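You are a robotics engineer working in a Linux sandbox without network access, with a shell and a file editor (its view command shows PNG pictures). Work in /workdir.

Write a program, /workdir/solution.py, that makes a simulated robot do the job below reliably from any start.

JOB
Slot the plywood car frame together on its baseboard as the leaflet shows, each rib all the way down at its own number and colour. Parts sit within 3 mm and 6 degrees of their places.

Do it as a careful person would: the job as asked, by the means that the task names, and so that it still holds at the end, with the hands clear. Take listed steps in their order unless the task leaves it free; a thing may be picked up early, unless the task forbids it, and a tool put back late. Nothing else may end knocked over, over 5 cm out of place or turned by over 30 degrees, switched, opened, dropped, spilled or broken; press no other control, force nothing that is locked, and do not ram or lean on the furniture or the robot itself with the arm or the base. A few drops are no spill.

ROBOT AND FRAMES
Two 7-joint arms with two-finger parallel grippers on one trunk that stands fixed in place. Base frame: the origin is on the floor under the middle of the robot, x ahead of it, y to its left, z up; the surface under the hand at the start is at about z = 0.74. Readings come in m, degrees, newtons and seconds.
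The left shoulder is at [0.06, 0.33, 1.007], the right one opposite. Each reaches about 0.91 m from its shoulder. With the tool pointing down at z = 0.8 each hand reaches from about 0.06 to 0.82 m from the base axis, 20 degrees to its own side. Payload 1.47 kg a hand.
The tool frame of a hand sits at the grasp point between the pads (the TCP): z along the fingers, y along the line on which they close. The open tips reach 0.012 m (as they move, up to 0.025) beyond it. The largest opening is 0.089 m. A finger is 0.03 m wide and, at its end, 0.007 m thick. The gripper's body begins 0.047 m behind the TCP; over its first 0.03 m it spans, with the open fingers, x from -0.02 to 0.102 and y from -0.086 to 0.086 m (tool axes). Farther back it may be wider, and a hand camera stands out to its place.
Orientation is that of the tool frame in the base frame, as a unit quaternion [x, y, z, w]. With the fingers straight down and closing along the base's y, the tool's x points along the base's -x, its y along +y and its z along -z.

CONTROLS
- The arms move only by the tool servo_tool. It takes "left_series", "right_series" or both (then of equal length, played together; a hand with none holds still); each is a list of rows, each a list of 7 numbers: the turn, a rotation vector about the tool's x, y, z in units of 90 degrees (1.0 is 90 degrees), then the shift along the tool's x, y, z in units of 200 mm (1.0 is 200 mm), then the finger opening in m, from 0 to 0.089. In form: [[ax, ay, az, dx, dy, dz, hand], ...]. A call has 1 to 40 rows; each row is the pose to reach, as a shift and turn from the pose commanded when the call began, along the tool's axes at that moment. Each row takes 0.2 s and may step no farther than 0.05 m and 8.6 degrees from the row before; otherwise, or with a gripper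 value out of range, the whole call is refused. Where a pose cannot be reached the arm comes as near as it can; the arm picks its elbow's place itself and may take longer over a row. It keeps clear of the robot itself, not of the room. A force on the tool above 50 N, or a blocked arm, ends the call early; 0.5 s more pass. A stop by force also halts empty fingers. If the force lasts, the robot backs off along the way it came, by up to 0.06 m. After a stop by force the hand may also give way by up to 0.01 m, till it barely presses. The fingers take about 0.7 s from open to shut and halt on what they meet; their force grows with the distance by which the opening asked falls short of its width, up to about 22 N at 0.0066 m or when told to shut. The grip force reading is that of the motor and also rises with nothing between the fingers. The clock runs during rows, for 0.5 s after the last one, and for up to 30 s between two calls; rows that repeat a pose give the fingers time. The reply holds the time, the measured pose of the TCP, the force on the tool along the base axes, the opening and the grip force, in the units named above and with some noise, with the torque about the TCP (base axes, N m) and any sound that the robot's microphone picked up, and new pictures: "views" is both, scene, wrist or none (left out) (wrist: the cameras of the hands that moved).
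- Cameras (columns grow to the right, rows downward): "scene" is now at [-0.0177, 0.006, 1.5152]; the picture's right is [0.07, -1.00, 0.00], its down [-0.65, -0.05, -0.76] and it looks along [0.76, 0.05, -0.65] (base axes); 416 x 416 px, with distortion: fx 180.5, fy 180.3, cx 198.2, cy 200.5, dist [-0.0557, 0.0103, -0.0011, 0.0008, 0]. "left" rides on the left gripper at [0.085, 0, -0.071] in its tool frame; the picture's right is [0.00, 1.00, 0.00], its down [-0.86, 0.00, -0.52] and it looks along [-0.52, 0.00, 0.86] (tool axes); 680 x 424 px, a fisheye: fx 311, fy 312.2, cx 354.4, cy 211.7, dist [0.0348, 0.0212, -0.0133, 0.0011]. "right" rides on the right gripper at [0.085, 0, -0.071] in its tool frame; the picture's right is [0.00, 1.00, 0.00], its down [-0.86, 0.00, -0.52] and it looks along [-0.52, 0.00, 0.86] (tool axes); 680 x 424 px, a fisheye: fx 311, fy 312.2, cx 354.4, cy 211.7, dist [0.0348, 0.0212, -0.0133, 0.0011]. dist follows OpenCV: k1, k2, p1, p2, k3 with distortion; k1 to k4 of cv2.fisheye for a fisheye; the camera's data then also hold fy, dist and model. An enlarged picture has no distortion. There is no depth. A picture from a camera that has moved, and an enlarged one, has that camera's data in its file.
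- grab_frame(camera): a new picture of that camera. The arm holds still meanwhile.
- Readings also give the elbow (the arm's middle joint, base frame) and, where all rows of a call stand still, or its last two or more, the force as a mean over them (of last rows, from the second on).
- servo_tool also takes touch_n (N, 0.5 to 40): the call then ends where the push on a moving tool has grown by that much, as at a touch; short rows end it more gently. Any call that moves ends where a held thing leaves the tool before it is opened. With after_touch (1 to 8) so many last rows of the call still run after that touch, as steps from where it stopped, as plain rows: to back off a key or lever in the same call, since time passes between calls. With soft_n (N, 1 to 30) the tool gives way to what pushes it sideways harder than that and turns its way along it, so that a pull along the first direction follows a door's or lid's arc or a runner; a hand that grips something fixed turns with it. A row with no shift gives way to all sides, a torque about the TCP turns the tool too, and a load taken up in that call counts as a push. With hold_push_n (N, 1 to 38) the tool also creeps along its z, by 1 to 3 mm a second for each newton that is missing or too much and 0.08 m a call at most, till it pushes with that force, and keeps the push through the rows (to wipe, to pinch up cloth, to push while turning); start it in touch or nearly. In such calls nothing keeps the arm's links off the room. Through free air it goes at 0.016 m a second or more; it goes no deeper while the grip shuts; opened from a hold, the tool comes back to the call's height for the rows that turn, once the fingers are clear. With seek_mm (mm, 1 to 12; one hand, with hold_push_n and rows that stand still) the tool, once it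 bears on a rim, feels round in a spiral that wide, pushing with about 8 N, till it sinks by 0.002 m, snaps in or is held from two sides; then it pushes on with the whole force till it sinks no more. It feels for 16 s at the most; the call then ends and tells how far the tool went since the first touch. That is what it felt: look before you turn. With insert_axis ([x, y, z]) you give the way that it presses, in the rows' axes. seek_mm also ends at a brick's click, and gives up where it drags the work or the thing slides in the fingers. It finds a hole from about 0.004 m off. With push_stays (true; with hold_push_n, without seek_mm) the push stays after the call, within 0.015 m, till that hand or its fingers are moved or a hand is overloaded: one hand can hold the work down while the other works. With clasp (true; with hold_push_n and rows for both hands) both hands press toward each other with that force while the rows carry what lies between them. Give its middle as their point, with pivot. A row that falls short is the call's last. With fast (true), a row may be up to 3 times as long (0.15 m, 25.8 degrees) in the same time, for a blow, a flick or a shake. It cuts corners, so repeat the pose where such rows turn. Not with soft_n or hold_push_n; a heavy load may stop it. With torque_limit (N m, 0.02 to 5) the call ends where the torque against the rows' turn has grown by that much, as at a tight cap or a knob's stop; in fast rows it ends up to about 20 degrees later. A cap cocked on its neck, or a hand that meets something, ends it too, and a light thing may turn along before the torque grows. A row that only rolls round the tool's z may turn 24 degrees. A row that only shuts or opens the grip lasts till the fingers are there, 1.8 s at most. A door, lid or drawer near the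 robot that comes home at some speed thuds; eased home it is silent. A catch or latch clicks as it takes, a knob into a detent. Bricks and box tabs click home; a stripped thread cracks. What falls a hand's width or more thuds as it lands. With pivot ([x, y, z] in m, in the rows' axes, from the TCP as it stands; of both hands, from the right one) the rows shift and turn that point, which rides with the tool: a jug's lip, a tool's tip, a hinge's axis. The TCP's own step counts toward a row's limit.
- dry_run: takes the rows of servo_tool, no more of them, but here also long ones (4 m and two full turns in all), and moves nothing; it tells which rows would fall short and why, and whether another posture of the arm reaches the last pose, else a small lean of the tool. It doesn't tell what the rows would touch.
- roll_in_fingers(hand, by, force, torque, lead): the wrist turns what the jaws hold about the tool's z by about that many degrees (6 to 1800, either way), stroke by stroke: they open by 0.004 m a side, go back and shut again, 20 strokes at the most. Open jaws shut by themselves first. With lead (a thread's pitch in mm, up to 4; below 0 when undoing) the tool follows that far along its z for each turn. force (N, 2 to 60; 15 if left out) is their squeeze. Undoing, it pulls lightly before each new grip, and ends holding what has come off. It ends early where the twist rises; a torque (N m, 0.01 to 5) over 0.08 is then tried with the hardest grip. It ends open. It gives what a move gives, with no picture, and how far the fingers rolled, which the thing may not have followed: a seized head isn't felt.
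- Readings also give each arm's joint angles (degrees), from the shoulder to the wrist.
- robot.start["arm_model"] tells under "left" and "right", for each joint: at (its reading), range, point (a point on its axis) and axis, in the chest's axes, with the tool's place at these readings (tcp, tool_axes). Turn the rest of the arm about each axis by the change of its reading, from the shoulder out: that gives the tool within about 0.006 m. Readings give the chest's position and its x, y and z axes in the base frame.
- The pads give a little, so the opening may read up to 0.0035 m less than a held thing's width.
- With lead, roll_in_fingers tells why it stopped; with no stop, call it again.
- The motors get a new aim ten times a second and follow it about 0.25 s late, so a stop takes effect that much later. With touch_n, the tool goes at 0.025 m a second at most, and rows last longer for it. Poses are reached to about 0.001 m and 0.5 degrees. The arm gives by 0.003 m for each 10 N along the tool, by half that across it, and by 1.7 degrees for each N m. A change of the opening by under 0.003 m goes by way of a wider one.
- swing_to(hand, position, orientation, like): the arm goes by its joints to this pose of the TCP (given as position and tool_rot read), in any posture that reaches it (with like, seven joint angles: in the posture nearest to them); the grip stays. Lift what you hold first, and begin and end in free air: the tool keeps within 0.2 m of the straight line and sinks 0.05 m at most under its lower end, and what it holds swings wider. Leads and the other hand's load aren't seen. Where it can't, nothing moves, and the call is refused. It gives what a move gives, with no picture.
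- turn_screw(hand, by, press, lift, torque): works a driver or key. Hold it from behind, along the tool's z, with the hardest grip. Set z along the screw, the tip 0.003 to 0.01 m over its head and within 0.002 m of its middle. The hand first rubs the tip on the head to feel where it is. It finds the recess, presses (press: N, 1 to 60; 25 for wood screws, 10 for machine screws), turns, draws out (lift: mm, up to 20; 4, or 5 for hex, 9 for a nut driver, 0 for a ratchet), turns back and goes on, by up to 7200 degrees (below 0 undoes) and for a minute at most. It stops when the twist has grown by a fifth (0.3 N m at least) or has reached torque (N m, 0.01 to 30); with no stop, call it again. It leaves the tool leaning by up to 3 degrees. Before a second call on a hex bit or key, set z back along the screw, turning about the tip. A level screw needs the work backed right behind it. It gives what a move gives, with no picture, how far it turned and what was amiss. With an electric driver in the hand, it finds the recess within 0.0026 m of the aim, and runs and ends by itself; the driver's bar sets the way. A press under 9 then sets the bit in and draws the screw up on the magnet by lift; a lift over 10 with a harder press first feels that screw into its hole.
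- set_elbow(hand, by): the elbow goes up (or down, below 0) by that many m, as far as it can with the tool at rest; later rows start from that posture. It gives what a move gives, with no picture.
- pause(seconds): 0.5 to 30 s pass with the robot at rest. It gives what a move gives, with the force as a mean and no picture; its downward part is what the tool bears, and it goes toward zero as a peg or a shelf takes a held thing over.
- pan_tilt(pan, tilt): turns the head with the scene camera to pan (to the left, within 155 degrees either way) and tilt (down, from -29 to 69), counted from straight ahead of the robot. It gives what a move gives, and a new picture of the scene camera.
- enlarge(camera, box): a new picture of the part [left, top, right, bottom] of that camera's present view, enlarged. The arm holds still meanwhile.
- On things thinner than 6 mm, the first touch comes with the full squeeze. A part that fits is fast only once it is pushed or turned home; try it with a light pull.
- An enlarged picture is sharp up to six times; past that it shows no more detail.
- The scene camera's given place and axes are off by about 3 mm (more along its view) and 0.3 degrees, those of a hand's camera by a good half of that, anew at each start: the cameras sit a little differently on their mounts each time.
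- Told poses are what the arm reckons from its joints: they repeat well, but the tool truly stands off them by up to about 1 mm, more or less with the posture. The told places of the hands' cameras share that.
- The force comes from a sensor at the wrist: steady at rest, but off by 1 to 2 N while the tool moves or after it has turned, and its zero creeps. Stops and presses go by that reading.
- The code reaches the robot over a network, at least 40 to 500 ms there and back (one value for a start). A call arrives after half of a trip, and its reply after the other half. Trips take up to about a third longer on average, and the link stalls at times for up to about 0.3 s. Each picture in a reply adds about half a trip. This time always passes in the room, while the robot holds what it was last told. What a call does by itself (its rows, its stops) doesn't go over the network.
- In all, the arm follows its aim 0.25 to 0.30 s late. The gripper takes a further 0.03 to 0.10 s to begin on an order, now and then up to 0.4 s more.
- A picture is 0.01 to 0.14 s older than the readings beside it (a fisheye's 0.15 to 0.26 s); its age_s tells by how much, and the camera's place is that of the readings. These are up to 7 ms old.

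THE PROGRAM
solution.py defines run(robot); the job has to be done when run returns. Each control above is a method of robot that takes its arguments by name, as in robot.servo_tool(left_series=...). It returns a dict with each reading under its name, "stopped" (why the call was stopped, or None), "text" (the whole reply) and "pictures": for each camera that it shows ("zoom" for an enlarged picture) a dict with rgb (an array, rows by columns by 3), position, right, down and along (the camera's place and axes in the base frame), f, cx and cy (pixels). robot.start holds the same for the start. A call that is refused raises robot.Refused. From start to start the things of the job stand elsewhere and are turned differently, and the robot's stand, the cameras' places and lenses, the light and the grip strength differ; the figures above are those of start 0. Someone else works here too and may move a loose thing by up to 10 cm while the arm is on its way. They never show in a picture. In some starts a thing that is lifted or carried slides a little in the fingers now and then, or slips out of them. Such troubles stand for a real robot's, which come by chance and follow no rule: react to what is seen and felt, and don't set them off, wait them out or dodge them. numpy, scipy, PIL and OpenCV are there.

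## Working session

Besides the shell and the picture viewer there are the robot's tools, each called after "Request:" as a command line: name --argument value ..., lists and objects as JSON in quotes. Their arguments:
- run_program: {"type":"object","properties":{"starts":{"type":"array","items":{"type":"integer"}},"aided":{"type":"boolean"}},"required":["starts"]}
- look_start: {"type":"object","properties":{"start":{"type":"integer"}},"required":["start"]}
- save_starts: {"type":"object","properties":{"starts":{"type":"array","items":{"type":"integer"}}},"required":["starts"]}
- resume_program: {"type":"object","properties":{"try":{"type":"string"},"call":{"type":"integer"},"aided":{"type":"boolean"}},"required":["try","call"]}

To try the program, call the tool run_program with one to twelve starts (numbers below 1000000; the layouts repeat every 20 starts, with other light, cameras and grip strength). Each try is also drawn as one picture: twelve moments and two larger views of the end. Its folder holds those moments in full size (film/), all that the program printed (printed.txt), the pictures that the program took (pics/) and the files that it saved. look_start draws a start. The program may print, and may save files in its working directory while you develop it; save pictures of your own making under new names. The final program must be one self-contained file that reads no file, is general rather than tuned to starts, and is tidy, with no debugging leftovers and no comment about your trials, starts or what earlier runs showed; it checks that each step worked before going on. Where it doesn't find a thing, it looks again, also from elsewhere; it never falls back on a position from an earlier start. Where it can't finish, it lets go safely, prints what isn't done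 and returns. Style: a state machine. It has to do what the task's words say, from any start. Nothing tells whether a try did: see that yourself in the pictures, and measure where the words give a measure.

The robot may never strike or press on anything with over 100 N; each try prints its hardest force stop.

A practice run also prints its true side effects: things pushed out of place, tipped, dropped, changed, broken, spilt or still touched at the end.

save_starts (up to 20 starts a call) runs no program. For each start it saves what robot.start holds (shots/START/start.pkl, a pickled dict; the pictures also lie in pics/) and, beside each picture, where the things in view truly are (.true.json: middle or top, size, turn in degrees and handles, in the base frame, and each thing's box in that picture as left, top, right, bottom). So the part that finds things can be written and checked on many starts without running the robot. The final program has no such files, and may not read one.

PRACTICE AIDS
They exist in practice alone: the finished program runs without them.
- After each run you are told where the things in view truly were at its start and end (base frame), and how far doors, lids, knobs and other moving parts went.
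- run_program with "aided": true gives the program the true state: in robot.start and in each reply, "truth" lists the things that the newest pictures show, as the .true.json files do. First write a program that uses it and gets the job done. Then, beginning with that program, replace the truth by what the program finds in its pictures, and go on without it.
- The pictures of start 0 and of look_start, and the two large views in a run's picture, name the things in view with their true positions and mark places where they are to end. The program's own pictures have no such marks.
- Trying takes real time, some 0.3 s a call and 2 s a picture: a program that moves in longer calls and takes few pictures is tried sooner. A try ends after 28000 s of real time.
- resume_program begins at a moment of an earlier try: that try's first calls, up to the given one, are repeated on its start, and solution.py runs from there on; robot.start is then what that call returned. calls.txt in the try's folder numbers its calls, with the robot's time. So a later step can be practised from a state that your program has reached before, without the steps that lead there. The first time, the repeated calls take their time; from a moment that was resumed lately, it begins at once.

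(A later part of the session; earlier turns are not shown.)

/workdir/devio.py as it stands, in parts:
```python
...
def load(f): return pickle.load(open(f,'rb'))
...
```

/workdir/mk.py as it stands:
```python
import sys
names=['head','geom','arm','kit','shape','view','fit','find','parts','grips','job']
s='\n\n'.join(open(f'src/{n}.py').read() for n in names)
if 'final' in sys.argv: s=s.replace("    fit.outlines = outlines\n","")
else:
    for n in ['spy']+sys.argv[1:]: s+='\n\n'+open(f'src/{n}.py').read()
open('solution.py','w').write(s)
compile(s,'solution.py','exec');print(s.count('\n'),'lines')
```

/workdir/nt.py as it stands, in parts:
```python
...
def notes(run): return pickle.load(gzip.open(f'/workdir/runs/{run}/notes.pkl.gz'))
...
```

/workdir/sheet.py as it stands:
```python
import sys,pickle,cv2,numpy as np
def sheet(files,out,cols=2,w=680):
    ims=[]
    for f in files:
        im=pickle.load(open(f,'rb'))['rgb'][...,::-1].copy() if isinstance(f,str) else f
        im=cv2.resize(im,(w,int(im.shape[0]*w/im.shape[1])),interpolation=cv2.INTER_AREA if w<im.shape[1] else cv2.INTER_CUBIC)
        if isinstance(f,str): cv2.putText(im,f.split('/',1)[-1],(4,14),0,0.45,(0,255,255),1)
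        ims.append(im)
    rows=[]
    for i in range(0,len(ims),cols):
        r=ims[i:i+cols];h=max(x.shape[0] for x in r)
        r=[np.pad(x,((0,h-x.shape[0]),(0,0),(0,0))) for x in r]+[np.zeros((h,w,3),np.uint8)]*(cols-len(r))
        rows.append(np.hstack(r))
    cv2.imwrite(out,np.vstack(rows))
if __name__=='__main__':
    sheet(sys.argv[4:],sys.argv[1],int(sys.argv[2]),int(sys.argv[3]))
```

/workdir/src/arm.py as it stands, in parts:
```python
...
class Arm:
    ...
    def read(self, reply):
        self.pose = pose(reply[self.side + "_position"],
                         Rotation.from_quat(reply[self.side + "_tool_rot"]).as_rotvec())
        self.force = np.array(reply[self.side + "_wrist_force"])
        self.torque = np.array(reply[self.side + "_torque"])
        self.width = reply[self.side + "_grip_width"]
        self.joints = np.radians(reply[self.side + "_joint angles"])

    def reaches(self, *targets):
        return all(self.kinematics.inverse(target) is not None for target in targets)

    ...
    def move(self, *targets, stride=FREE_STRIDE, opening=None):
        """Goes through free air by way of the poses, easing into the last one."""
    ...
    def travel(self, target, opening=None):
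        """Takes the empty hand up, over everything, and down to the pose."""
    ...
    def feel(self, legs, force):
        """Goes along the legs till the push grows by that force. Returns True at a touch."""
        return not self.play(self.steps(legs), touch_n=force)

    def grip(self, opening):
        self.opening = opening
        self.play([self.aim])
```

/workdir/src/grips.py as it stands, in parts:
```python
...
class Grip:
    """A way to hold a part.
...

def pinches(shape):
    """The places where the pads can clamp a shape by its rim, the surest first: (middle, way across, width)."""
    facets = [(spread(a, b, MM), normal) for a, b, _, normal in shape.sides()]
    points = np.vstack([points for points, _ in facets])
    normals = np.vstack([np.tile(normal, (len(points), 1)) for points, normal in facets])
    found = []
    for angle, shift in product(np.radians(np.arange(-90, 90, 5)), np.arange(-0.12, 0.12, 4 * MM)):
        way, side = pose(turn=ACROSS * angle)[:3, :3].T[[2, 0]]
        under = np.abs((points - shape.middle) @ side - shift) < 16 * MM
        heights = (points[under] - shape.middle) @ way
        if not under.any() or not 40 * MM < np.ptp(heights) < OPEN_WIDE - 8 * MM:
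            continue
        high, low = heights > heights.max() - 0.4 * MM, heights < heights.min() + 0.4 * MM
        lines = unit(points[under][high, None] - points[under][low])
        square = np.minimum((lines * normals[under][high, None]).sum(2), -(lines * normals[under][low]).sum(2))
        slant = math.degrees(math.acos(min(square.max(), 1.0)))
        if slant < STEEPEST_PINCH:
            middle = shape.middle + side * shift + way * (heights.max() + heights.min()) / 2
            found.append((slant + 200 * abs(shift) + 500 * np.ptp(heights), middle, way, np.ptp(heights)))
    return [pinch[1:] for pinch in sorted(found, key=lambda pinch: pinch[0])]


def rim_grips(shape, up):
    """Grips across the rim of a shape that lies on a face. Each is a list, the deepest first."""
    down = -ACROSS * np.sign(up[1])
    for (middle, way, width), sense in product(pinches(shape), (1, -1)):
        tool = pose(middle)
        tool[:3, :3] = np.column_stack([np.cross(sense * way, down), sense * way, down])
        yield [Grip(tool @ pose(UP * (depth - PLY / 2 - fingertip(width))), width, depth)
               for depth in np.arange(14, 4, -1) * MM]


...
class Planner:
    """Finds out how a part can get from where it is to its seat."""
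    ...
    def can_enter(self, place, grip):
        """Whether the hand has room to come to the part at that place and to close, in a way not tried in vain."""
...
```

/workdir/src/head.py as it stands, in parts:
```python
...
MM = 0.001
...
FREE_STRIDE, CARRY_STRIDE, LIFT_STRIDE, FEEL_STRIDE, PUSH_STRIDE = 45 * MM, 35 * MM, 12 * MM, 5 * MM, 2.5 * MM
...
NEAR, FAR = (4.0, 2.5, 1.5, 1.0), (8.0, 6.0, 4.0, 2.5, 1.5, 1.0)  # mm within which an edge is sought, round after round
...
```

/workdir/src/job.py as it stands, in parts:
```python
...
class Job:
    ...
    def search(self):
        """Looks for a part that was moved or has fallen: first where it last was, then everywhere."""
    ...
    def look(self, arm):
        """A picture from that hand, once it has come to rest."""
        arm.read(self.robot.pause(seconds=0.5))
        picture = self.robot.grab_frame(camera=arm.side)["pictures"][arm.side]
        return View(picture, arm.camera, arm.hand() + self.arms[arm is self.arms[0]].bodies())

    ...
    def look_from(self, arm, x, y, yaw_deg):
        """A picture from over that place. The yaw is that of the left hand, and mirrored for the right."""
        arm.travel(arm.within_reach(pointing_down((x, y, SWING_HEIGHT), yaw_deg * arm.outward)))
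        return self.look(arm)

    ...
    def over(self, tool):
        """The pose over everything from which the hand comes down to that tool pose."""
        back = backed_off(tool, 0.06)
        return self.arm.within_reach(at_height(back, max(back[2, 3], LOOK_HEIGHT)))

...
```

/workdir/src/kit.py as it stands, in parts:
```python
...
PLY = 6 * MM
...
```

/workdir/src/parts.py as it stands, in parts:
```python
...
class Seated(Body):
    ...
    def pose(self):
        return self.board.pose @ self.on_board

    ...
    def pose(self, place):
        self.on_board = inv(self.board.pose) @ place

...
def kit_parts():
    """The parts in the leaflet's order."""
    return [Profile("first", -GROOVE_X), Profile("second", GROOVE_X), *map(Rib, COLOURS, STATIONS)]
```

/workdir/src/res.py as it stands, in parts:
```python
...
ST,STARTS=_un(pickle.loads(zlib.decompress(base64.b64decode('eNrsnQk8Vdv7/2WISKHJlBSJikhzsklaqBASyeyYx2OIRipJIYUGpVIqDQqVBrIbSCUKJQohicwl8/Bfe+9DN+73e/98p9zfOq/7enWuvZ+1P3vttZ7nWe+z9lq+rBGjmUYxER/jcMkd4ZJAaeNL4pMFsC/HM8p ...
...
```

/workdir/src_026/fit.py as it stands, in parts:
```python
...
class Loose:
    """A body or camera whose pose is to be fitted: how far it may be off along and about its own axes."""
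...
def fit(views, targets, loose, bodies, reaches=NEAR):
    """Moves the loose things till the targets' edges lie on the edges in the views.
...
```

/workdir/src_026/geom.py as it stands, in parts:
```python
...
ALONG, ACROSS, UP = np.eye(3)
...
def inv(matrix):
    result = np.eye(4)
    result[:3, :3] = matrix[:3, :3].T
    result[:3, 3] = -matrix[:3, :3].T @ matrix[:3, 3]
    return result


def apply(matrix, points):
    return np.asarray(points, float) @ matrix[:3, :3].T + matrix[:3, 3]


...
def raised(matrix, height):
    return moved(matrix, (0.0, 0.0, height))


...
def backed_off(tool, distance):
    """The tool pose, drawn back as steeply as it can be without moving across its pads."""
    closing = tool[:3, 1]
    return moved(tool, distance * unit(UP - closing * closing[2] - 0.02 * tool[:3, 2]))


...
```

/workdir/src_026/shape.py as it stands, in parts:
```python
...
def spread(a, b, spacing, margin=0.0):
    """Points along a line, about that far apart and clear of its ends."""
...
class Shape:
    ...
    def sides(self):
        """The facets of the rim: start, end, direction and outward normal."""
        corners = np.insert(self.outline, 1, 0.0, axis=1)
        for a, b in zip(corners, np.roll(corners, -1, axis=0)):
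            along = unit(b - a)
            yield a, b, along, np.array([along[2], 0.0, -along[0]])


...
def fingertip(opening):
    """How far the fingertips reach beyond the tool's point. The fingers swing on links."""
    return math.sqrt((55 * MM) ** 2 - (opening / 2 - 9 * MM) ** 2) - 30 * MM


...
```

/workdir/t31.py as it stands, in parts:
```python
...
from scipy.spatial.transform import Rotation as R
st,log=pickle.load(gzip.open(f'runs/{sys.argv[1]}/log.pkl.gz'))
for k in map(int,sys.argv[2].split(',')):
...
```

View /workdir/v/a.png

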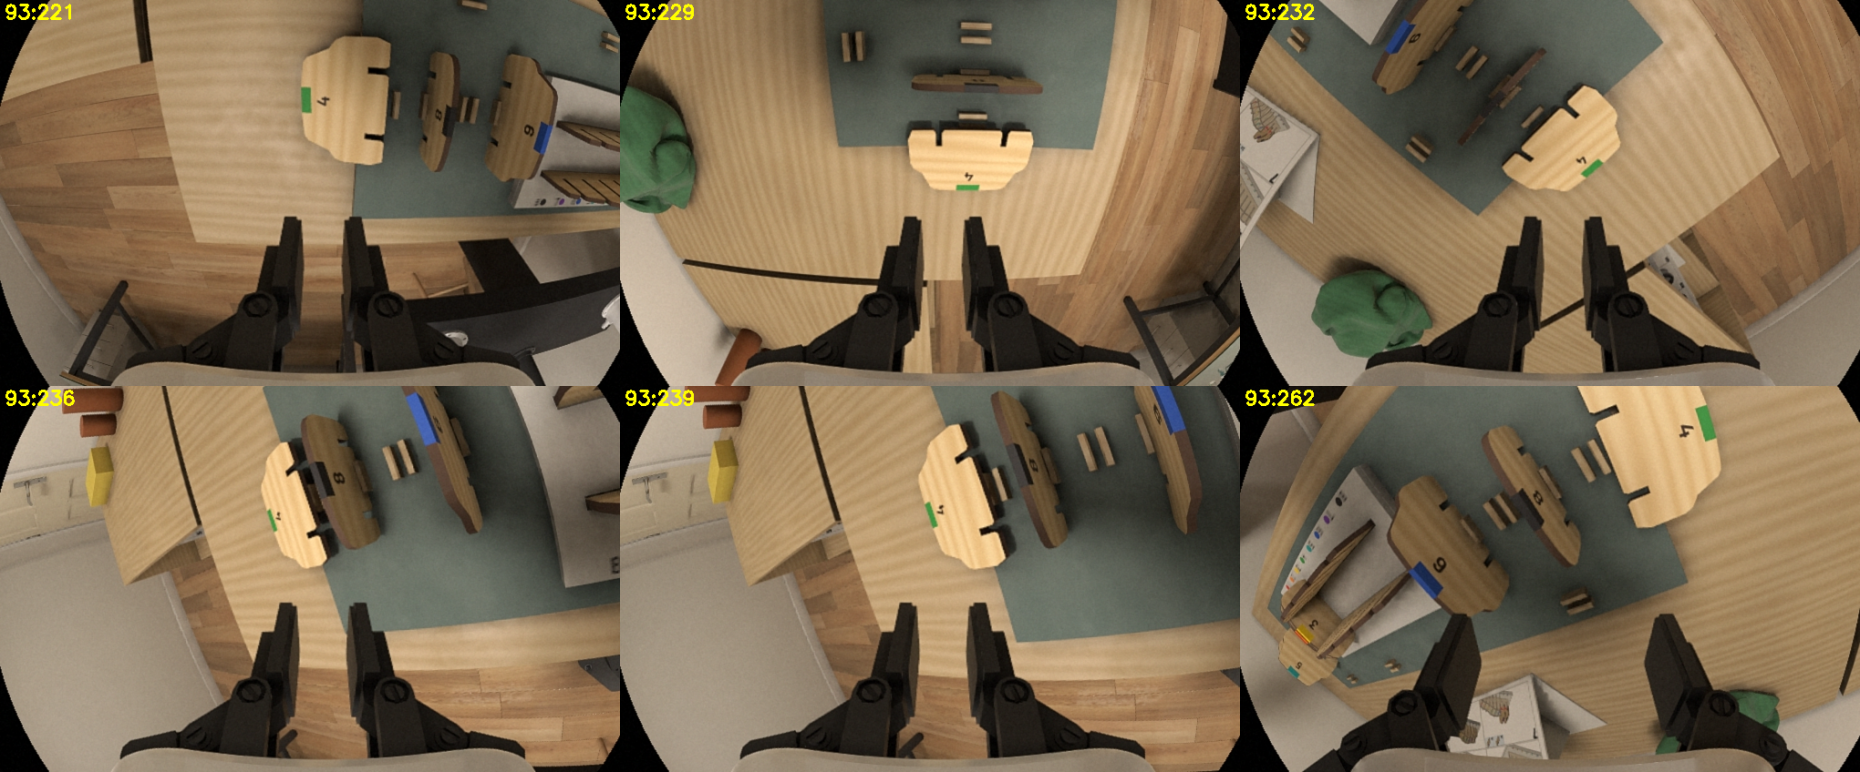

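```bash
cd /workdir && cat src/shape.py | sed -n 95,195p; cat mkres.py; cut -c1-200 src/res.py | grep -v "^[A-Z]*=.\{150\}" | head -40
```

```text
def apart(bodies, others, margin):
    """Whether each of the bodies keeps that far from each of the others."""
    for group, points in ((bodies, [other.skin for other in others]), (others, [body.skin for body in bodies])):
        points = np.vstack(points)
        for body in group:
            local = apply(inv(body.pose), points)
            near = np.all((local > body.shape.low - margin) & (local < body.shape.high + margin), axis=1)
            if np.any(body.shape.distance(local[near]) < margin):
                return False
    return True


@lru_cache
def block(length_mm, thickness_mm, low_mm, high_mm):
    half = length_mm / 2
    return Shape(np.array([(-half, low_mm), (half, low_mm), (half, high_mm), (-half, high_mm)]) * MM, thickness_mm * MM)


def plywood(outline, spacing, tape=None):
    """A rib with tape of that colour over its crown, or a side profile."""
    shape = Shape(outline, PLY)
    height, sides = shape.high[2], list(shape.sides())
    for (a, b, along, normal), (_, _, next_along, next_normal) in zip(sides, sides[1:] + sides[:1]):
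        points = spread(a, b, spacing, 0.8 * MM)
        points = points[(np.abs(points[:, 0]) > TAPE_HALF + MM) | (points[:, 2] < height - MM) | (tape is None)]
        for way in (ACROSS, -ACROSS):
            shape.add_edge(points + way * PLY / 2, way, normal, -normal, -way,
                           (WOOD_OUTLINE, RIM_OUTLINE, WOOD_TO_RIM))
        if next_along @ normal < 0:
            shape.add_edge(spread(b - ACROSS * PLY / 2, b + ACROSS * PLY / 2, 1.5 * MM, 0.8 * MM), normal,
                           next_normal, -along, next_along, (RIM_OUTLINE, RIM_OUTLINE, -1))
        if len(points) > 1 and shape.distance(points + normal * 9 * MM).min() > 5 * MM:
            shape.add_patches(points[1::3] if len(points) > 3 else points.mean(0), normal, "rim", 1.0)
            if tape is None and normal[2] > 0.8:
                shape.marks.append(("rim", points.mean(0)))
    grid = np.stack(np.meshgrid(np.linspace(shape.low[0] + 6 * MM, shape.high[0] - 6 * MM, 6 if tape else 9), 0.0,
                                np.linspace(14 * MM, height - 16 * MM, 3)), -1).reshape(-1, 3)
    for way in (ACROSS, -ACROSS):
        shape.add_patches(grid[shape.distance(grid) < -2.5 * MM] + way * PLY / 2, way, "wood", 0.5)
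    ring = np.insert(cv2.convexHull(outline.astype(np.float32))[:, 0].astype(float), 1, 0.0, axis=1)
    ring = np.vstack([spread(a, b, MM) for a, b in zip(ring, np.roll(ring, -1, axis=0))])
    ring = ring[np.linspace(0, len(ring), 20, endpoint=False).astype(int)]
    outward = unit((ring - shape.middle) / (shape.high - shape.low) ** 2)
    inside = np.vstack([ring - outward * 7 * MM, (ring[::2] + shape.middle) / 2])
    shape.silhouette = inside[shape.distance(inside) < -2 * MM], ring + outward * 7 * MM
    if tape:
        ends = np.array([(-1.0, 0.0, 0.0), (1.0, 0.0, 0.0)])
        strip = spread(*(ends * TAPE_HALF + UP * height), 9 * MM)
        shape.add_patches(strip, UP, tape, 2.0)
        shape.marks.append((tape, UP * height))
        for way in (ACROSS, -ACROSS):
            shape.add_patches(strip + way * PLY / 2 - UP * TAPE_DROP / 2, way, tape, 2.0)
    return shape


def baseboard():
    half_width, half_length, height = 88 * MM, 190 * MM, 20 * MM
    shape = Shape([(-half_width, -height), (half_width, -height), (half_width, 0), (-half_width, 0)], 2 * half_length)
    corners = np.array([(-1, -1, 0), (1, -1, 0), (1, 1, 0), (-1, 1, 0)]) * (half_width, half_length, 0.0)
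    for a, b in zip(corners, np.roll(corners, -1, axis=0)):
        outward = np.cross(unit(b - a), UP)
        shape.add_edge(spread(a, b, 5 * MM, 3 * MM), UP, outward, -outward, -UP, (WHITE_OUTLINE, -1, WHITE_OUTLINE))
        shape.add_patches(spread(a, b, 40 * MM) - outward * 4 * MM, UP, "white", 0.5)
    angles = np.linspace(0, 2 * math.pi, 10, endpoint=False)
    ring = np.c_[np.cos(angles), np.sin(angles), np.zeros(10)]
    for colour, station in zip(COLOURS, STATIONS):
        dot = np.array([DOT_X, station, 0.0])
        shape.add_edge(dot + ring * DOT_RADIUS, UP, UP, ring, -ring, (-1, -1, WHITE_OUTLINE))
        shape.add_patches(dot, UP, colour, 2.0)
        shape.marks.append((colour, dot))
    return shape


@lru_cache
def gripper(opening_mm):
    """The room that the hand takes up, as (shape, pose in the tool frame)."""
    pad, tip = opening_mm / 2, fingertip(opening_mm * MM) / MM
    finger = [(pad, tip), (pad, tip - 40), (0, -42), (0, -70), (pad + 16, -70), (pad + 16, tip - 42),
              (pad + 8, tip - 38), (pad + 7, tip)]
    link = [(pad + 4, tip - 6), (pad + 4, -70), (pad / 2 + 58, -70), (pad + 44, tip - 58), (pad + 30, tip - 57),
            (pad + 14, tip - 27), (pad + 9, tip - 6)]
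    pieces = [(Shape(np.array(outline) * MM, width * MM), pose(turn=UP * way * math.pi / 2))
              for outline, width in ((finger, 31), (link, 17)) for way in (1, -1)]
    body = [(-45, -250), (45, -250), (45, -160), (105, -160), (105, -85), (38, -75), (38, -47), (-38, -47), (-45, -160)]
    return pieces + [(Shape(np.array(body) * MM, 104 * MM), np.eye(4))]


def fingertip(opening):
    """How far the fingertips reach beyond the tool's point. The fingers swing on links."""
    return math.sqrt((55 * MM) ** 2 - (opening / 2 - 9 * MM) ** 2) - 30 * MM


def hand_at(tool, opening):
    return [Body(shape, tool @ place) for shape, place in gripper(round(max(opening, 0.0) / MM))]


def limb(a, b):
    """The room that a link of the arm takes up between two points."""
    turn = Rotation.align_vectors([b - a], [UP])[0].as_rotvec()
    return Body(block(125, 125, -55, round(np.linalg.norm(b - a) / MM) + 55), pose(a, turn))
"""writes src/res.py: states of the 020 landings for resume_program"""
from ds import *
import base64,zlib
GT=pickle.load(open('gt020.pkl','rb'));ST={};STARTS={};order=[q.name for q in m.kit_parts()];last=None
for run,N,i in drops('020'):
    if run not in STARTS:
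        st,log=pickle.load(gzip.open(f'runs/{run}/log.pkl.gz'));STARTS[run]={k:v for k,v in st.items() if k not in('truth','text')};known={}
    n=N[i-1];name=N[i]['part'];known[name]=GT[run,i][1];r=log[N[i]['n0']-1][2]
    left={k:known.get(k,p) for k,p in n['todo'].items() if order.index(k)<order.index(name)}
    ST[round(r['clock'],1),tuple(r['left_position'])]=dict(run=run,part=name,left=left,arm=n['arm'],**{k:n[k] for k in('board','todo','done','holders','cams')})
    e=tru(N[i],name)
    if not any(name in x['done'] for x in N): print(run[9:],name[:3],'t%d'%e['tilt'],'call',N[i]['n0'],'left',[k[:3] for k in left])
def plain(x):
    if isinstance(x,np.ndarray): return ('ND',x.tolist())
    if isinstance(x,dict): return {k:plain(v) for k,v in x.items()}
    if isinstance(x,(list,tuple)): return [plain(v) for v in x]
    return x
blob=base64.b64encode(zlib.compress(pickle.dumps(plain((ST,STARTS))),9)).decode()
open('src/res.py','w').write('''import base64,zlib
def _un(x):
    if isinstance(x,tuple): return np.array(x[1])
    if isinstance(x,dict): return {k:_un(v) for k,v in x.items()}
    if isinstance(x,list): return [_un(v) for v in x]
    return x
ST,STARTS=_un(pickle.loads(zlib.decompress(base64.b64decode(%r))))
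_run=run
class Resumed:
    def __init__(s,robot):
        s.robot=robot;now=robot.start;s.Refused=robot.Refused
        s.state=ST[min(ST,key=lambda k:abs(k[0]-now['clock'])/30+1e3*np.linalg.norm(np.array(k[1])-now['left_position']))]
        s.start=dict(STARTS[s.state['run']]);s.start['pictures']={n:dict(p,rgb=np.full((416,416,3),128,np.uint8)) for n,p in s.start['pictures'].items()}
        s.start.update({k:v for k,v in now.items() if k not in('pictures','arm_model')})
    def __getattr__(s,n): return getattr(s.robot,n)
def HOOK(job,spy):
    n=spy.robot.state
    for c,(p,w) in zip((job.arms[0].camera,job.arms[1].camera,job.head_camera),n['cams']): c.pose,c.white=p,w
    job.board.pose=n['board'];job.holders=[Body(block(*HOLDER_MM),p) for p in n['holders']];todo=[];job.left=[]
    for p in job.todo:
        if p.name in n['done']: job.done.append(Seated(p,job.board));job.done[-1].on_board=n['done'][p.name]
        elif p.name in n['left']: p.pose=n['left'][p.name];job.left.append(p)
        else: p.pose=p.home=n['todo'][p.name];todo.append(p)
    job.todo=todo;job.arm=job.arms[n['arm']=='right'];first=todo[0]
    for a in job.arms: a.opening=max(a.width,.018);a.kinematics.middle=job.board.pose[1,3]
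    B=Job.bodies.fget;Job.bodies=property(lambda s:B(s)+s.left)
    O=Job.profile_offset;Job.profile_offset=lambda s:O(s) if s.profiles else np.zeros(3)
    job.survey=job.search;loc=job.locate
    def locate(): return loc() if job.part is first else None
    job.locate=locate
    if 'EXPERIMENT' in globals(): EXPERIMENT(job,spy)
def run(robot):
    try: _run(Resumed(robot))
    finally:
        import builtins;builtins.print(open('dev.txt').read()[-5000:])
'''%blob)
import base64,zlib
def _un(x):
    if isinstance(x,tuple): return np.array(x[1])
    if isinstance(x,dict): return {k:_un(v) for k,v in x.items()}
    if isinstance(x,list): return [_un(v) for v in x]
    return x
ST,STARTS=_un(pickle.loads(zlib.decompress(base64.b64decode('eNrsnQk8Vdv7/2WISKHJlBSJikhzsklaqBASyeyYx2OIRipJIYUGpVIqDQqVBrIbSCUKJQohicwl8/Bfe+9DN+73e/98p9zfOq/7enWuvZ+1P3vttZ7nWe+z9lq+rBGjmUYxER/jcMk
_run=run
class Resumed:
    def __init__(s,robot):
        s.robot=robot;now=robot.start;s.Refused=robot.Refused
        s.state=ST[min(ST,key=lambda k:abs(k[0]-now['clock'])/30+1e3*np.linalg.norm(np.array(k[1])-now['left_position']))]
        s.start=dict(STARTS[s.state['run']]);s.start['pictures']={n:dict(p,rgb=np.full((416,416,3),128,np.uint8)) for n,p in s.start['pictures'].items()}
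        s.start.update({k:v for k,v in now.items() if k not in('pictures','arm_model')})
    def __getattr__(s,n): return getattr(s.robot,n)
def HOOK(job,spy):
    n=spy.robot.state
    for c,(p,w) in zip((job.arms[0].camera,job.arms[1].camera,job.head_camera),n['cams']): c.pose,c.white=p,w
    job.board.pose=n['board'];job.holders=[Body(block(*HOLDER_MM),p) for p in n['holders']];todo=[];job.left=[]
    for p in job.todo:
        if p.name in n['done']: job.done.append(Seated(p,job.board));job.done[-1].on_board=n['done'][p.name]
        elif p.name in n['left']: p.pose=n['left'][p.name];job.left.append(p)
        else: p.pose=p.home=n['todo'][p.name];todo.append(p)
    job.todo=todo;job.arm=job.arms[n['arm']=='right'];first=todo[0]
    for a in job.arms: a.opening=max(a.width,.018);a.kinematics.middle=job.board.pose[1,3]
    B=Job.bodies.fget;Job.bodies=property(lambda s:B(s)+s.left)
    O=Job.profile_offset;Job.profile_offset=lambda s,*a:O(s,*a) if s.profiles else np.zeros(3)
    job.survey=job.search;loc=job.locate
    def locate(): return loc() if job.part is first else None
    job.locate=locate
    if 'EXPERIMENT' in globals(): EXPERIMENT(job,spy)
def run(robot):
    try: _run(Resumed(robot))
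    finally:
        import builtins;builtins.print(open('dev.txt').read()[-5000:])
```

```bash
cd /workdir && cat > t45.py <<'E'
from nt import *
run=sys.argv[1];st,log=pickle.load(gzip.open(f'runs/{run}/log.pkl.gz'))
for n in notes(run):
    if n['state']=='grasp' and n['part'].startswith(sys.argv[2]):
        P=n['todo'][n['part']];t=n['truth'][n['part']]
        print(n['n0'],n['n'],'pose',P[:3,3]*1e3,'x',P[:3,0],'y',P[:3,1],'truth',t['centre'],t.get('yaw'),t.get('tilt'))
        for k in range(n['n0'],n['n']):
            nm,kw,r=log[k];a=n['arm']
            if a+'_position' in r:
                T=m.pose(r[a+'_position'],m.Rotation.from_quat(r[a+'_tool_rot']).as_rotvec());L=m.inv(P)@T
                print('   ',k+1,nm,'inpart',L[:3,3]*1e3,'close',L[:3,1],'z',round(T[2,3]*1e3,1),'w',r[a+'_grip_width'],'F',r[a+'_wrist_force'],(r['stopped'] or '')[10:50])
E
python t45.py 029_start93 green | head -40
```

```text
213 215 pose [585.32 534.71 751.95] x [ 1. -0.  0.] y [0. 1. 0.] truth [0.585, 0.534, 0.796] 0.0 0
    214 servo_tool inpart [-0.95 -0.25 83.55] close [ 0. -1.  0.] z 835.5 w 0.0148 F [0.1, -0.1, 0.2] 
    215 servo_tool inpart [-0.85 -0.15 83.95] close [ 0. -1.  0.] z 835.9 w 0.006 F [-0.4, 1.6, 0.0] 
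239 242 pose [585.99 539.12 768.29] x [-1. -0.  0.] y [0.   0.28 0.96] truth [0.595, 0.591, 0.751] -6.0 100
    240 servo_tool inpart [ 77.46 133.35 -72.62] close [ 0.32 -0.77 -0.56] z 916.8 w 0.0228 F [0.0, 0.1, 0.0] 
    241 servo_tool inpart [63.76 15.16 -5.8 ] close [ 0.32 -0.77 -0.56] z 784.7 w 0.0228 F [0.2, 0.3, 0.2]  row 29 (left hand): the force on the to
    242 servo_tool inpart [63.76 14.41 -6.22] close [ 0.32 -0.77 -0.56] z 784.1 w 0.0 F [-0.2, 0.2, -0.1]  row 1 (left hand): the held thing left 
265 267 pose [591.25 547.4  757.08] x [-0.99  0.1  -0.02] y [-0.    0.15  0.99] truth [0.575, 0.601, 0.75] 11.0 98
    266 servo_tool inpart [-60.59  12.22  22.77] close [-0.43 -0.01  0.9 ] z 766.7 w 0.0756 F [-0.1, 0.2, 0.1] 
    267 servo_tool inpart [-63.72  22.7   20.82] close [-0.42 -0.    0.91] z 777.4 w 0.0 F [-3.8, -3.4, 14.2] 
292 295 pose [584.15 557.53 755.07] x [-0.98 -0.19  0.03] y [0.   0.13 0.99] truth [0.548, 0.601, 0.75] 31.0 96
    293 servo_tool inpart [-59.45 166.08  10.69] close [-0.43 -0.    0.91] z 916.9 w 0.0752 F [-0.3, -0.3, -0.2] 
    294 servo_tool inpart [-60.84  15.64  22.27] close [-0.43 -0.    0.91] z 766.2 w 0.0752 F [-0.1, 0.4, 0.1] 
    295 servo_tool inpart [-60.49  15.06  22.52] close [-0.42 -0.01  0.91] z 765.6 w 0.0 F [-0.1, 0.1, 0.4] 
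319 321 pose [570.92 562.5  754.21] x [ 0.86  0.51 -0.06] y [-0.   -0.12 -0.99] truth [0.548, 0.601, 0.75] 31.0 96
    320 servo_tool inpart [ -71.03 -160.81   10.72] close [-0.42 -0.    0.91] z 917.2 w 0.0752 F [0.1, 0.3, -0.2] 
    321 servo_tool inpart [-60.57 -15.29  22.27] close [-0.42 -0.    0.91] z 770.9 w 0.0752 F [0.1, 0.1, 1.3]  row 31 (left hand): the force on the to
347 349 pose [570.98 562.55 754.14] x [-0.86 -0.51  0.07] y [0.01 0.12 0.99] truth [0.528, 0.58, 0.753] 62.0 94
    348 servo_tool inpart [-59.86  18.05  22.14] close [-0.42 -0.    0.91] z 765.8 w 0.0752 F [0.0, -0.1, 0.0] 
    349 servo_tool inpart [-60.44  18.05  22.73] close [-0.43  0.    0.9 ] z 765.7 w 0.0 F [-0.1, 0.0, 0.1] 
373 376 pose [567.47 558.92 754.92] x [-0.47 -0.87  0.14] y [0.01 0.15 0.99] truth [0.552, 0.6, 0.75] 29.0 97
    374 servo_tool inpart [ 79.55 153.41  12.81] close [ 0.42 -0.    0.91] z 916.6 w 0.076 F [0.1, 0.0, 0.1] 
    375 servo_tool inpart [60.52 10.31 22.74] close [ 0.42 -0.    0.91] z 771.9 w 0.076 F [-0.1, 0.0, -0.1] 
    376 servo_tool inpart [59.25 17.14 22.44] close [ 0.43 -0.    0.9 ] z 778.5 w 0.0 F [-5.3, 0.2, 12.9] 
402 404 pose [573.43 561.38 754.79] x [-0.88 -0.48  0.07] y [0.01 0.12 0.99] truth [0.527, 0.586, 0.752] 53.0 95
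    403 servo_tool inpart [-60.44  16.81  22.66] close [-0.43 -0.    0.9 ] z 765.2 w 0.0748 F [-0.2, 0.0, 0.0] 
    404 servo_tool inpart [-60.18  17.17  22.4 ] close [-0.42  0.    0.91] z 765.6 w 0.0 F [0.0, 0.1, 0.1] 
428 431 pose [562.9  559.51 754.62] x [ 0.59  0.8  -0.12] y [-0.01 -0.14 -0.99] truth [0.548, 0.606, 0.75] 23.0 97
    429 servo_tool inpart [ -77.68 -155.62   11.98] close [-0.42  0.    0.91] z 916.9 w 0.0756 F [0.1, 0.3, 0.0] 
    430 servo_tool inpart [-60.59 -12.38  21.91] close [-0.42  0.    0.91] z 772.3 w 0.0756 F [-0.3, -0.1, 1.1]  row 30 (left hand): the force on the to
    431 servo_tool inpart [-60.34 -18.99  24.77] close [-0.43 -0.01  0.9 ] z 778.6 w 0.0 F [-0.2, -1.5, 1.5]  row 1 (left hand): the force on the too
456 459 pose [566.27 565.64 753.57] x [-0.92 -0.4   0.06] y [0.01 0.12 0.99] truth [0.522, 0.599, 0.751] 44.0 95
    457 servo_tool inpart [-53.83 169.17  13.12] close [ 0.42 -0.   -0.91] z 917.0 w 0.0752 F [-0.2, -0.1, -0.1] 
    458 servo_tool inpart [-59.82  16.85  21.87] close [ 0.42 -0.   -0.91] z 764.5 w 0.0752 F [0.1, -0.1, 0.0] 
    459 servo_tool inpart [-59.96  17.73  22.46] close [ 0.42 -0.   -0.91] z 765.3 w 0.0 F [-0.6, -0.4, 1.2] 
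481 483 pose [553.33 566.96 753.27] x [ 0.72  0.69 -0.09] y [-0.01 -0.12 -0.99] truth [0.522, 0.599, 0.751] 44.0 95
    482 servo_tool inpart [ -73.53 -159.21   11.9 ] close [-0.42 -0.    0.91] z 916.7 w 0.0752 F [-0.2, 0.0, -0.1] 
    483 servo_tool inpart [-60.46 -15.44  21.83] close [-0.42 -0.01  0.91] z 772.0 w 0.0752 F [0.2, -0.1, 0.9]  row 31 (left hand): the force on the to
508 510 pose [553.54 566.99 754.13] x [ 0.72  0.69 -0.09] y [-0.01 -0.12 -0.99] truth [0.522, 0.599, 0.751] 44.0 95
    509 servo_tool inpart [ -74.94 -158.01   11.9 ] close [ 0.43  0.01 -0.91] z 916.9 w 0.0752 F [0.1, -0.1, 0.0] 
```

```bash
cd /workdir && cat > t46.py <<'E'
import glob,re,collections
C=collections.defaultdict(lambda:[0,0,0,0]);
for f in sorted(glob.glob('runs/02[1-9]_*/dev.txt')):
    L=open(f).read().split('\n')
    for i,l in enumerate(L):
        g=re.search(r'grasp>(\w+) (\w+) .*w=([\d.]+)/(\d+) at=(-?\d+),(-?\d+) d=(\d+) sc=(\d+)',l)
        if not g: continue
        w,d,sc=int(g[4]),int(g[7]),int(g[8])
        if w==6 and sc<8: continue
        key=(g[2],'pinch',w,abs(int(g[5]))) if w>6 else ('scoop',round(sc/5)*5,'d<=8' if d<=8 else 'd<=11' if d<=11 else 'deep')
        nxt='\n'.join(L[i+1:i+4])
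        C[key][0 if g[1]=='lift' and 'lift>EXC' not in nxt else 1 if g[1]=='lift' else 2 if 'did not close' in nxt else 3]+=1
print('ok, lost in lift, not closed, met')
for k in sorted(C,key=str): print(k,C[k])
E
python t46.py; ls runs | cut -c1-3 | uniq -c
```

```text
ok, lost in lift, not closed, met
('black', 'pinch', 64, 31) [1, 0, 0, 0]
('green', 'pinch', 58, 60) [0, 0, 8, 3]
('purple', 'pinch', 74, 40) [1, 0, 0, 0]
('purple', 'pinch', 75, 36) [1, 0, 0, 0]
('purple', 'pinch', 75, 61) [0, 0, 0, 1]
('red', 'pinch', 47, 33) [1, 0, 0, 0]
('scoop', 15, 'deep') [7, 0, 0, 0]
('scoop', 30, 'd<=11') [3, 1, 1, 1]
('scoop', 30, 'deep') [13, 2, 3, 0]
('scoop', 40, 'd<=11') [3, 2, 1, 1]
('scoop', 40, 'd<=8') [8, 1, 8, 6]
('scoop', 40, 'deep') [4, 1, 4, 1]
('scoop', 50, 'd<=8') [0, 0, 3, 0]
('scoop', 50, 'deep') [2, 0, 0, 0]
('second', 'pinch', 69, 86) [1, 0, 0, 0]
      1 002
      1 003
      1 004
      1 005
      1 006
      2 007
      1 008
      1 009
      2 010
      2 011
      2 012
      6 013
     12 014
      4 015
      3 016
      8 017
     12 018
     12 019
     10 020
      1 021
      1 022
      1 023
      1 024
      1 025
     12 026
      1 027
     12 028
     12 029
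```

```bash
cd /workdir && cp src/res.py src/res020.py && cat > mkres2.py <<'E'
"""writes src/res.py for resume_program: args run:call ... (call = first call number of a search state)"""
from nt import *
import base64,zlib,re
ST={};STARTS={}
for a in sys.argv[1:]:
    run,call=a.split(':');call=int(call);st,log=pickle.load(gzip.open(f'runs/{run}/log.pkl.gz'));STARTS[run]={k:v for k,v in st.items() if k not in('truth','text')}
    N=notes(run);i=min(k for k,n in enumerate(N) if n['n0']>=call and n['state']=='search');n=N[i-1];r=[x[2] for x in log[:N[i]['n0']] if 'clock' in x[2]][-1]
    name=N[i]['part'];order=[q.name for q in m.kit_parts()];left={k:p for k,p in n['todo'].items() if order.index(k)<order.index(name)}
    ST[round(r['clock'],1),tuple(r['left_position'])]=dict(run=run,part=name,left=left,arm=n['arm'],**{k:n[k] for k in('board','todo','done','holders','cams')});print(run,name,'call',N[i]['n0'])
def plain(x):
    if isinstance(x,np.ndarray): return ('ND',x.tolist())
    if isinstance(x,dict): return {k:plain(v) for k,v in x.items()}
    if isinstance(x,(list,tuple)): return [plain(v) for v in x]
    return x
blob=base64.b64encode(zlib.compress(pickle.dumps(plain((ST,STARTS))),9)).decode()
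s=open('src/res020.py').read();s=re.sub(r"b64decode\('[^']*'\)",lambda _:f"b64decode('{blob}')",s);open('src/res.py','w').write(s)
E
python mkres2.py 029_start93:245 029_start93:218
cat > src/exp.py <<'E'
def end_pinch(shape,up,theta,smin,side,sense,depth):
    way=np.array([side*math.sin(theta),0,math.cos(theta)]);lat=np.array([side*math.cos(theta),0,-math.sin(theta)])
    pts=np.vstack([spread(a,b,MM/4) for a,b,_,n in shape.sides()]);s=pts@lat;h=(pts@way)[(s>smin)&(s<smin+30*MM)]
    middle=lat*(smin+15*MM)+way*(h.max()+h.min())/2;width=np.ptp(h);down=-ACROSS*np.sign(up[1]);tool=pose(middle)
    tool[:3,:3]=np.column_stack([np.cross(sense*way,down),sense*way,down])
    return Grip(tool@pose(UP*(depth-PLY/2-fingertip(width))),width,depth)
def EXPERIMENT(job,spy):
    def go():
        part=job.part;arm=job.arms[0];job.search()
        for th,smin in ((25,26.5),(25,23),(20,32),(30,22),(15,38),(10,44),(25,30),(25,19)):
            views=[]
            for dy in (-.07,0):
                c=apply(part.pose,part.shape.middle);views.append(job.look_from(arm,c[0]-.02,c[1]+dy,0))
            if fit(views,[part],[Loose(part,6,6,part.shape.middle)],job.bodies,FAR)[0]<.6: job.search()
            P=Planner(job);G=None
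            for depth,side,sense in product(np.arange(10,4,-1)*MM,(1,-1),(1,-1)):
                g=end_pinch(part.shape,part.pose[2,:3],math.radians(th),smin*MM,side,sense,depth);g.opening=min(.089,g.width+.016)
                if P.can_enter(part.pose,g) and P.reaches(arm,part.pose@g.tool,g,0): G=g;break
            if G is None: print('RESULT',th,smin,'no room');continue
            tool=part.pose@G.tool;arm.travel(job.over(tool),G.opening)
            t=arm.feel([(backed_off(tool,.04),FEEL_STRIDE),(tool,FEEL_STRIDE)],4);W=[]
            for o in (G.width-.002,G.width-.010):
                arm.grip(o);W.append(round(arm.width*1e3,1));job.look(arm)
            arm.move(raised(arm.aim,.02),stride=LIFT_STRIDE);W.append(round(arm.width*1e3,1));job.look(arm);f=spy.last['left_grasp_force']
            arm.feel([(raised(tool,.001),FEEL_STRIDE)],4);arm.grip(G.opening);arm.move(backed_off(arm.aim,.05),stride=LIFT_STRIDE)
            print('RESULT',th,smin,'side',side,'depth',depth,'touch',t,'model',round(G.width*1e3,1),W,f,'call',spy.n)
    job.survey=go;go.__name__='survey'
E
python mk.py res exp
```

```text
029_start93 green rib call 245
029_start93 green rib call 218
2039 lines
```

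Request:
resume_program --try "029_start93" --call 245 --aided true

```text
start 93: the program ran to its end; ended at 918 s after 243 calls; force stops 0; side effects: none; picture: runs/030_start93/film.png
truly, at the start (base frame, m): side profile middle [0.703, 0.345, 0.803], turned -90.0 degrees; side profile middle [0.703, -0.035, 0.803], turned -90.0 degrees; red taped rib middle [0.585, 0.445, 0.775], turned 0.0 degrees; orange taped rib middle [0.585, -0.18, 0.78], turned 0.0 degrees; yellow taped rib middle [0.585, -0.09, 0.784], turned 0.0 degrees; green taped rib middle [0.585, 0.535, 0.796], turned 0.0 degrees; teal taped rib middle [0.585, -0.135, 0.8], turned 0.0 degrees; blue taped rib middle [0.585, 0.4, 0.797], turned 0.0 degrees; purple taped rib middle [0.585, -0.225, 0.789], turned 0.0 degrees; black taped rib middle [0.585, 0.49, 0.784], turned 0.0 degrees; grooved baseboard middle [0.55, 0.155, 0.762], turned -90.0 degrees
truly, at the end (base frame, m): side profile middle [0.516, 0.155, 0.815], turned -90.0 degrees; side profile middle [0.584, 0.156, 0.815], turned -90.0 degrees; red taped rib middle [0.55, 0.015, 0.795], turned 0.0 degrees; orange taped rib middle [0.55, 0.056, 0.8], turned 0.0 degrees; yellow taped rib middle [0.551, 0.096, 0.804], turned 0.0 degrees; green taped rib middle [0.597, 0.586, 0.755], turned -4.0 degrees; teal taped rib middle [0.585, -0.135, 0.8], turned 0.0 degrees; blue taped rib middle [0.585, 0.4, 0.797], turned 0.0 degrees; purple taped rib middle [0.585, -0.225, 0.789], turned 0.0 degrees; black taped rib middle [0.585, 0.49, 0.784], turned 0.0 degrees; grooved baseboard middle [0.55, 0.155, 0.762], turned -90.0 degrees; frame board middle [0.585, 0.155, 0.752], turned -90.0 degrees
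RESULT 25 26.5 side 1 depth 0.01 touch False model 59.2 [57.6, 48.4, 48.8] 0.0 call 35
RESULT 25 23 side 1 depth 0.009000000000000001 touch False model 66.4 [64.4, 59.2, 57.2] 1.6 call 58
RESULT 20 32 side 1 depth 0.01 touch False model 60.1 [59.6, 49.2, 50.0] 0.0 call 94
RESULT 30 22 side 1 depth 0.01 touch False model 64.7 [62.0, 54.4, 54.0] 0.1 call 127
RESULT 15 38 side 1 depth 0.01 touch False model 60.4 [59.6, 50.0, 49.6] 0.0 call 163
RESULT 10 44 side 1 depth 0.01 touch False model 59.2 [58.0, 48.8, 48.8] 0.0 call 186
RESULT 25 30 side 1 depth 0.01 touch False model 58.3 [57.6, 50.4, 48.4] 0.2 call 222
RESULT 25 19 side 1 depth 0.01 touch False model 72.1 [70.8, 62.0, 61.6] 0.2 call 243
0-13 475s search>locate green l sh[0.06, 0.82, 0.81, 0.82, 0.45, 0.44] part[0.8 -0.0 -0.6 0.4 -1.1]
   STOP 27 520.4 row 1 (left hand): the held thing left the tool; the comman
RESULT 25 26.5 side 1 depth 0.01 touch False model 59.2 [57.6, 48.4, 48.8] 0.0 call 35
   STOP 56 563.9 row 4 (left hand): the held thing left the tool; the comman
RESULT 25 23 side 1 depth 0.009000000000000001 touch False model 66.4 [64.4, 59.2, 57.2] 1.6 call 58
66-79 594s search>locate green l sh[0.03, 0.85, 0.85, 0.85, 0.56, 0.34] part[0.4 0.1 0.1 0.1 -0.4]
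   STOP 86 631.8 row 1 (left hand): the held thing left the tool; the comman
RESULT 20 32 side 1 depth 0.01 touch False model 60.1 [59.6, 49.2, 50.0] 0.0 call 94
100-113 664s search>locate green l sh[0.07, 0.87, 0.87, 0.86, 0.55, 0.5] part[0.2 -0.8 0.4 -0.3 -0.5]
RESULT 30 22 side 1 depth 0.01 touch False model 64.7 [62.0, 54.4, 54.0] 0.1 call 127
135-148 732s search>locate green l sh[0.05, 0.83, 0.81, 0.83, 0.39, 0.43] part[1.0 0.0 -0.1 -0.4 -1.2]
   STOP 155 766.3 row 1 (left hand): the held thing left the tool; the comman
RESULT 15 38 side 1 depth 0.01 touch False model 60.4 [59.6, 50.0, 49.6] 0.0 call 163
RESULT 10 44 side 1 depth 0.01 touch False model 59.2 [58.0, 48.8, 48.8] 0.0 call 186
194-207 840s search>locate green l sh[0.04, 0.84, 0.82, 0.84, 0.35, 0.42] part[0.1 -0.4 -0.3 -0.4 -0.7]
```

```bash
cd /workdir && cat > t47.py <<'E'
from rp import *
import glob
fs=sorted(glob.glob(f'runs/{sys.argv[1]}/pics/*left.png'),key=lambda f:int(os.path.basename(f).split('_')[0]))
st,log=pickle.load(__import__('gzip').open(f'runs/{sys.argv[1]}/log.pkl.gz'))
ks=[k+1 for k,(n,_,r) in enumerate(log) if r.get('pictures')];fs=[f for f in fs if '/000_' not in f][-len(ks):]
ims=[]
for c in map(int,sys.argv[2].split(',')):
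    i=max(i for i,k in enumerate(ks) if k<=c)
    for j in (i-2,i-1,i):
        im=cv2.imread(fs[j])[130:400,170:540].copy();cv2.putText(im,str(ks[j]),(5,20),0,.7,(0,255,255),2);ims.append(im)
sheet(ims,'v/a.png',3,560)
E
python t47.py 030_start93 35,58,222
```

```text
(no output)
```

View /workdir/v/a.png

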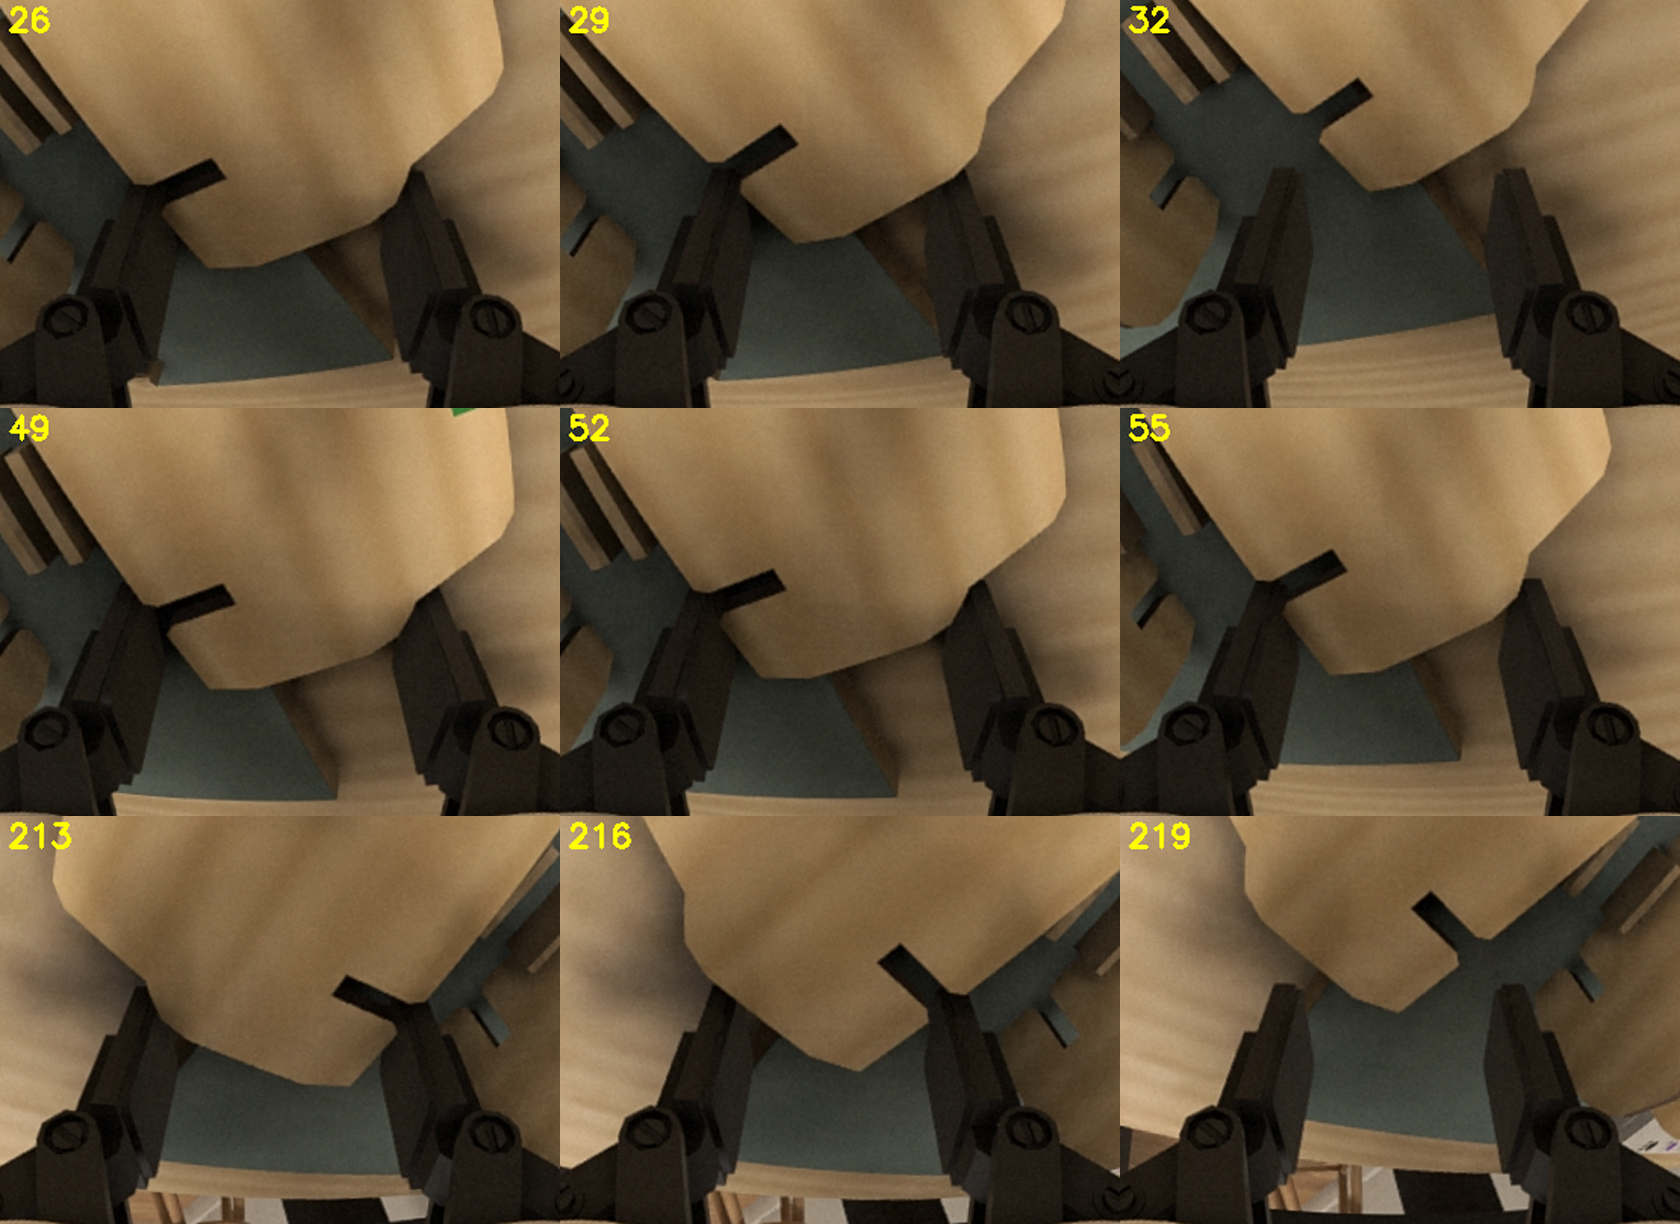

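```bash
cd /workdir && rm -rf src_029 && cp -r src src_029 && cat ed.py && cat > t48.py <<'E'
from rp import *
import inspect
src=open('src/grips.py').read();i=src.index('def pinches');j=src.index('def rim_grips')
exec(src[i:j].replace('found.append((slant + 200 * abs(shift) + 500 * np.ptp(heights), middle, way, np.ptp(heights)))','found.append((slant + 200 * abs(shift) + 500 * np.ptp(heights), slant,middle, way, np.ptp(heights)))'),m.__dict__)
for p in m.kit_parts()[1:]:
    P=m.pinches(p.shape);print(p.name,len(P),[(round(s),round(c[0]*1e3),round(w*1e3)) for s,c,_,w in P[:3]],[sum(q[0]<t for q in P) for t in (8,12,16,20,24)])
E
python t48.py
```

```text
def sub(f,a,b):
    s=open(f'/workdir/src/{f}.py').read();assert s.count(a)==1,(f,a,s.count(a));open(f'/workdir/src/{f}.py','w').write(s.replace(a,b))
second side profile 61 [(5, 76, 70), (5, 75, 71), (5, 79, 71)] [16, 37, 47, 53, 59]
red rib 123 [(0, 0, 47), (0, -4, 47), (0, 4, 47)] [41, 47, 61, 73, 95]
orange rib 165 [(0, 0, 57), (0, -4, 57), (0, 4, 57)] [59, 75, 85, 103, 125]
yellow rib 175 [(0, 0, 65), (0, -4, 65), (0, 4, 65)] [45, 71, 93, 115, 141]
green rib 18 [(20, -60, 58), (20, 60, 58), (20, -68, 56)] [0, 0, 0, 6, 16]
teal rib 18 [(20, -67, 57), (20, 67, 57), (20, -63, 59)] [0, 0, 0, 4, 18]
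blue rib 20 [(20, -60, 60), (20, 60, 60), (20, -68, 57)] [0, 0, 0, 6, 18]
purple rib 167 [(0, 0, 75), (0, -4, 75), (0, 4, 75)] [39, 49, 57, 81, 123]
black rib 173 [(0, 0, 64), (0, -4, 64), (0, 4, 64)] [37, 51, 67, 99, 125]
```

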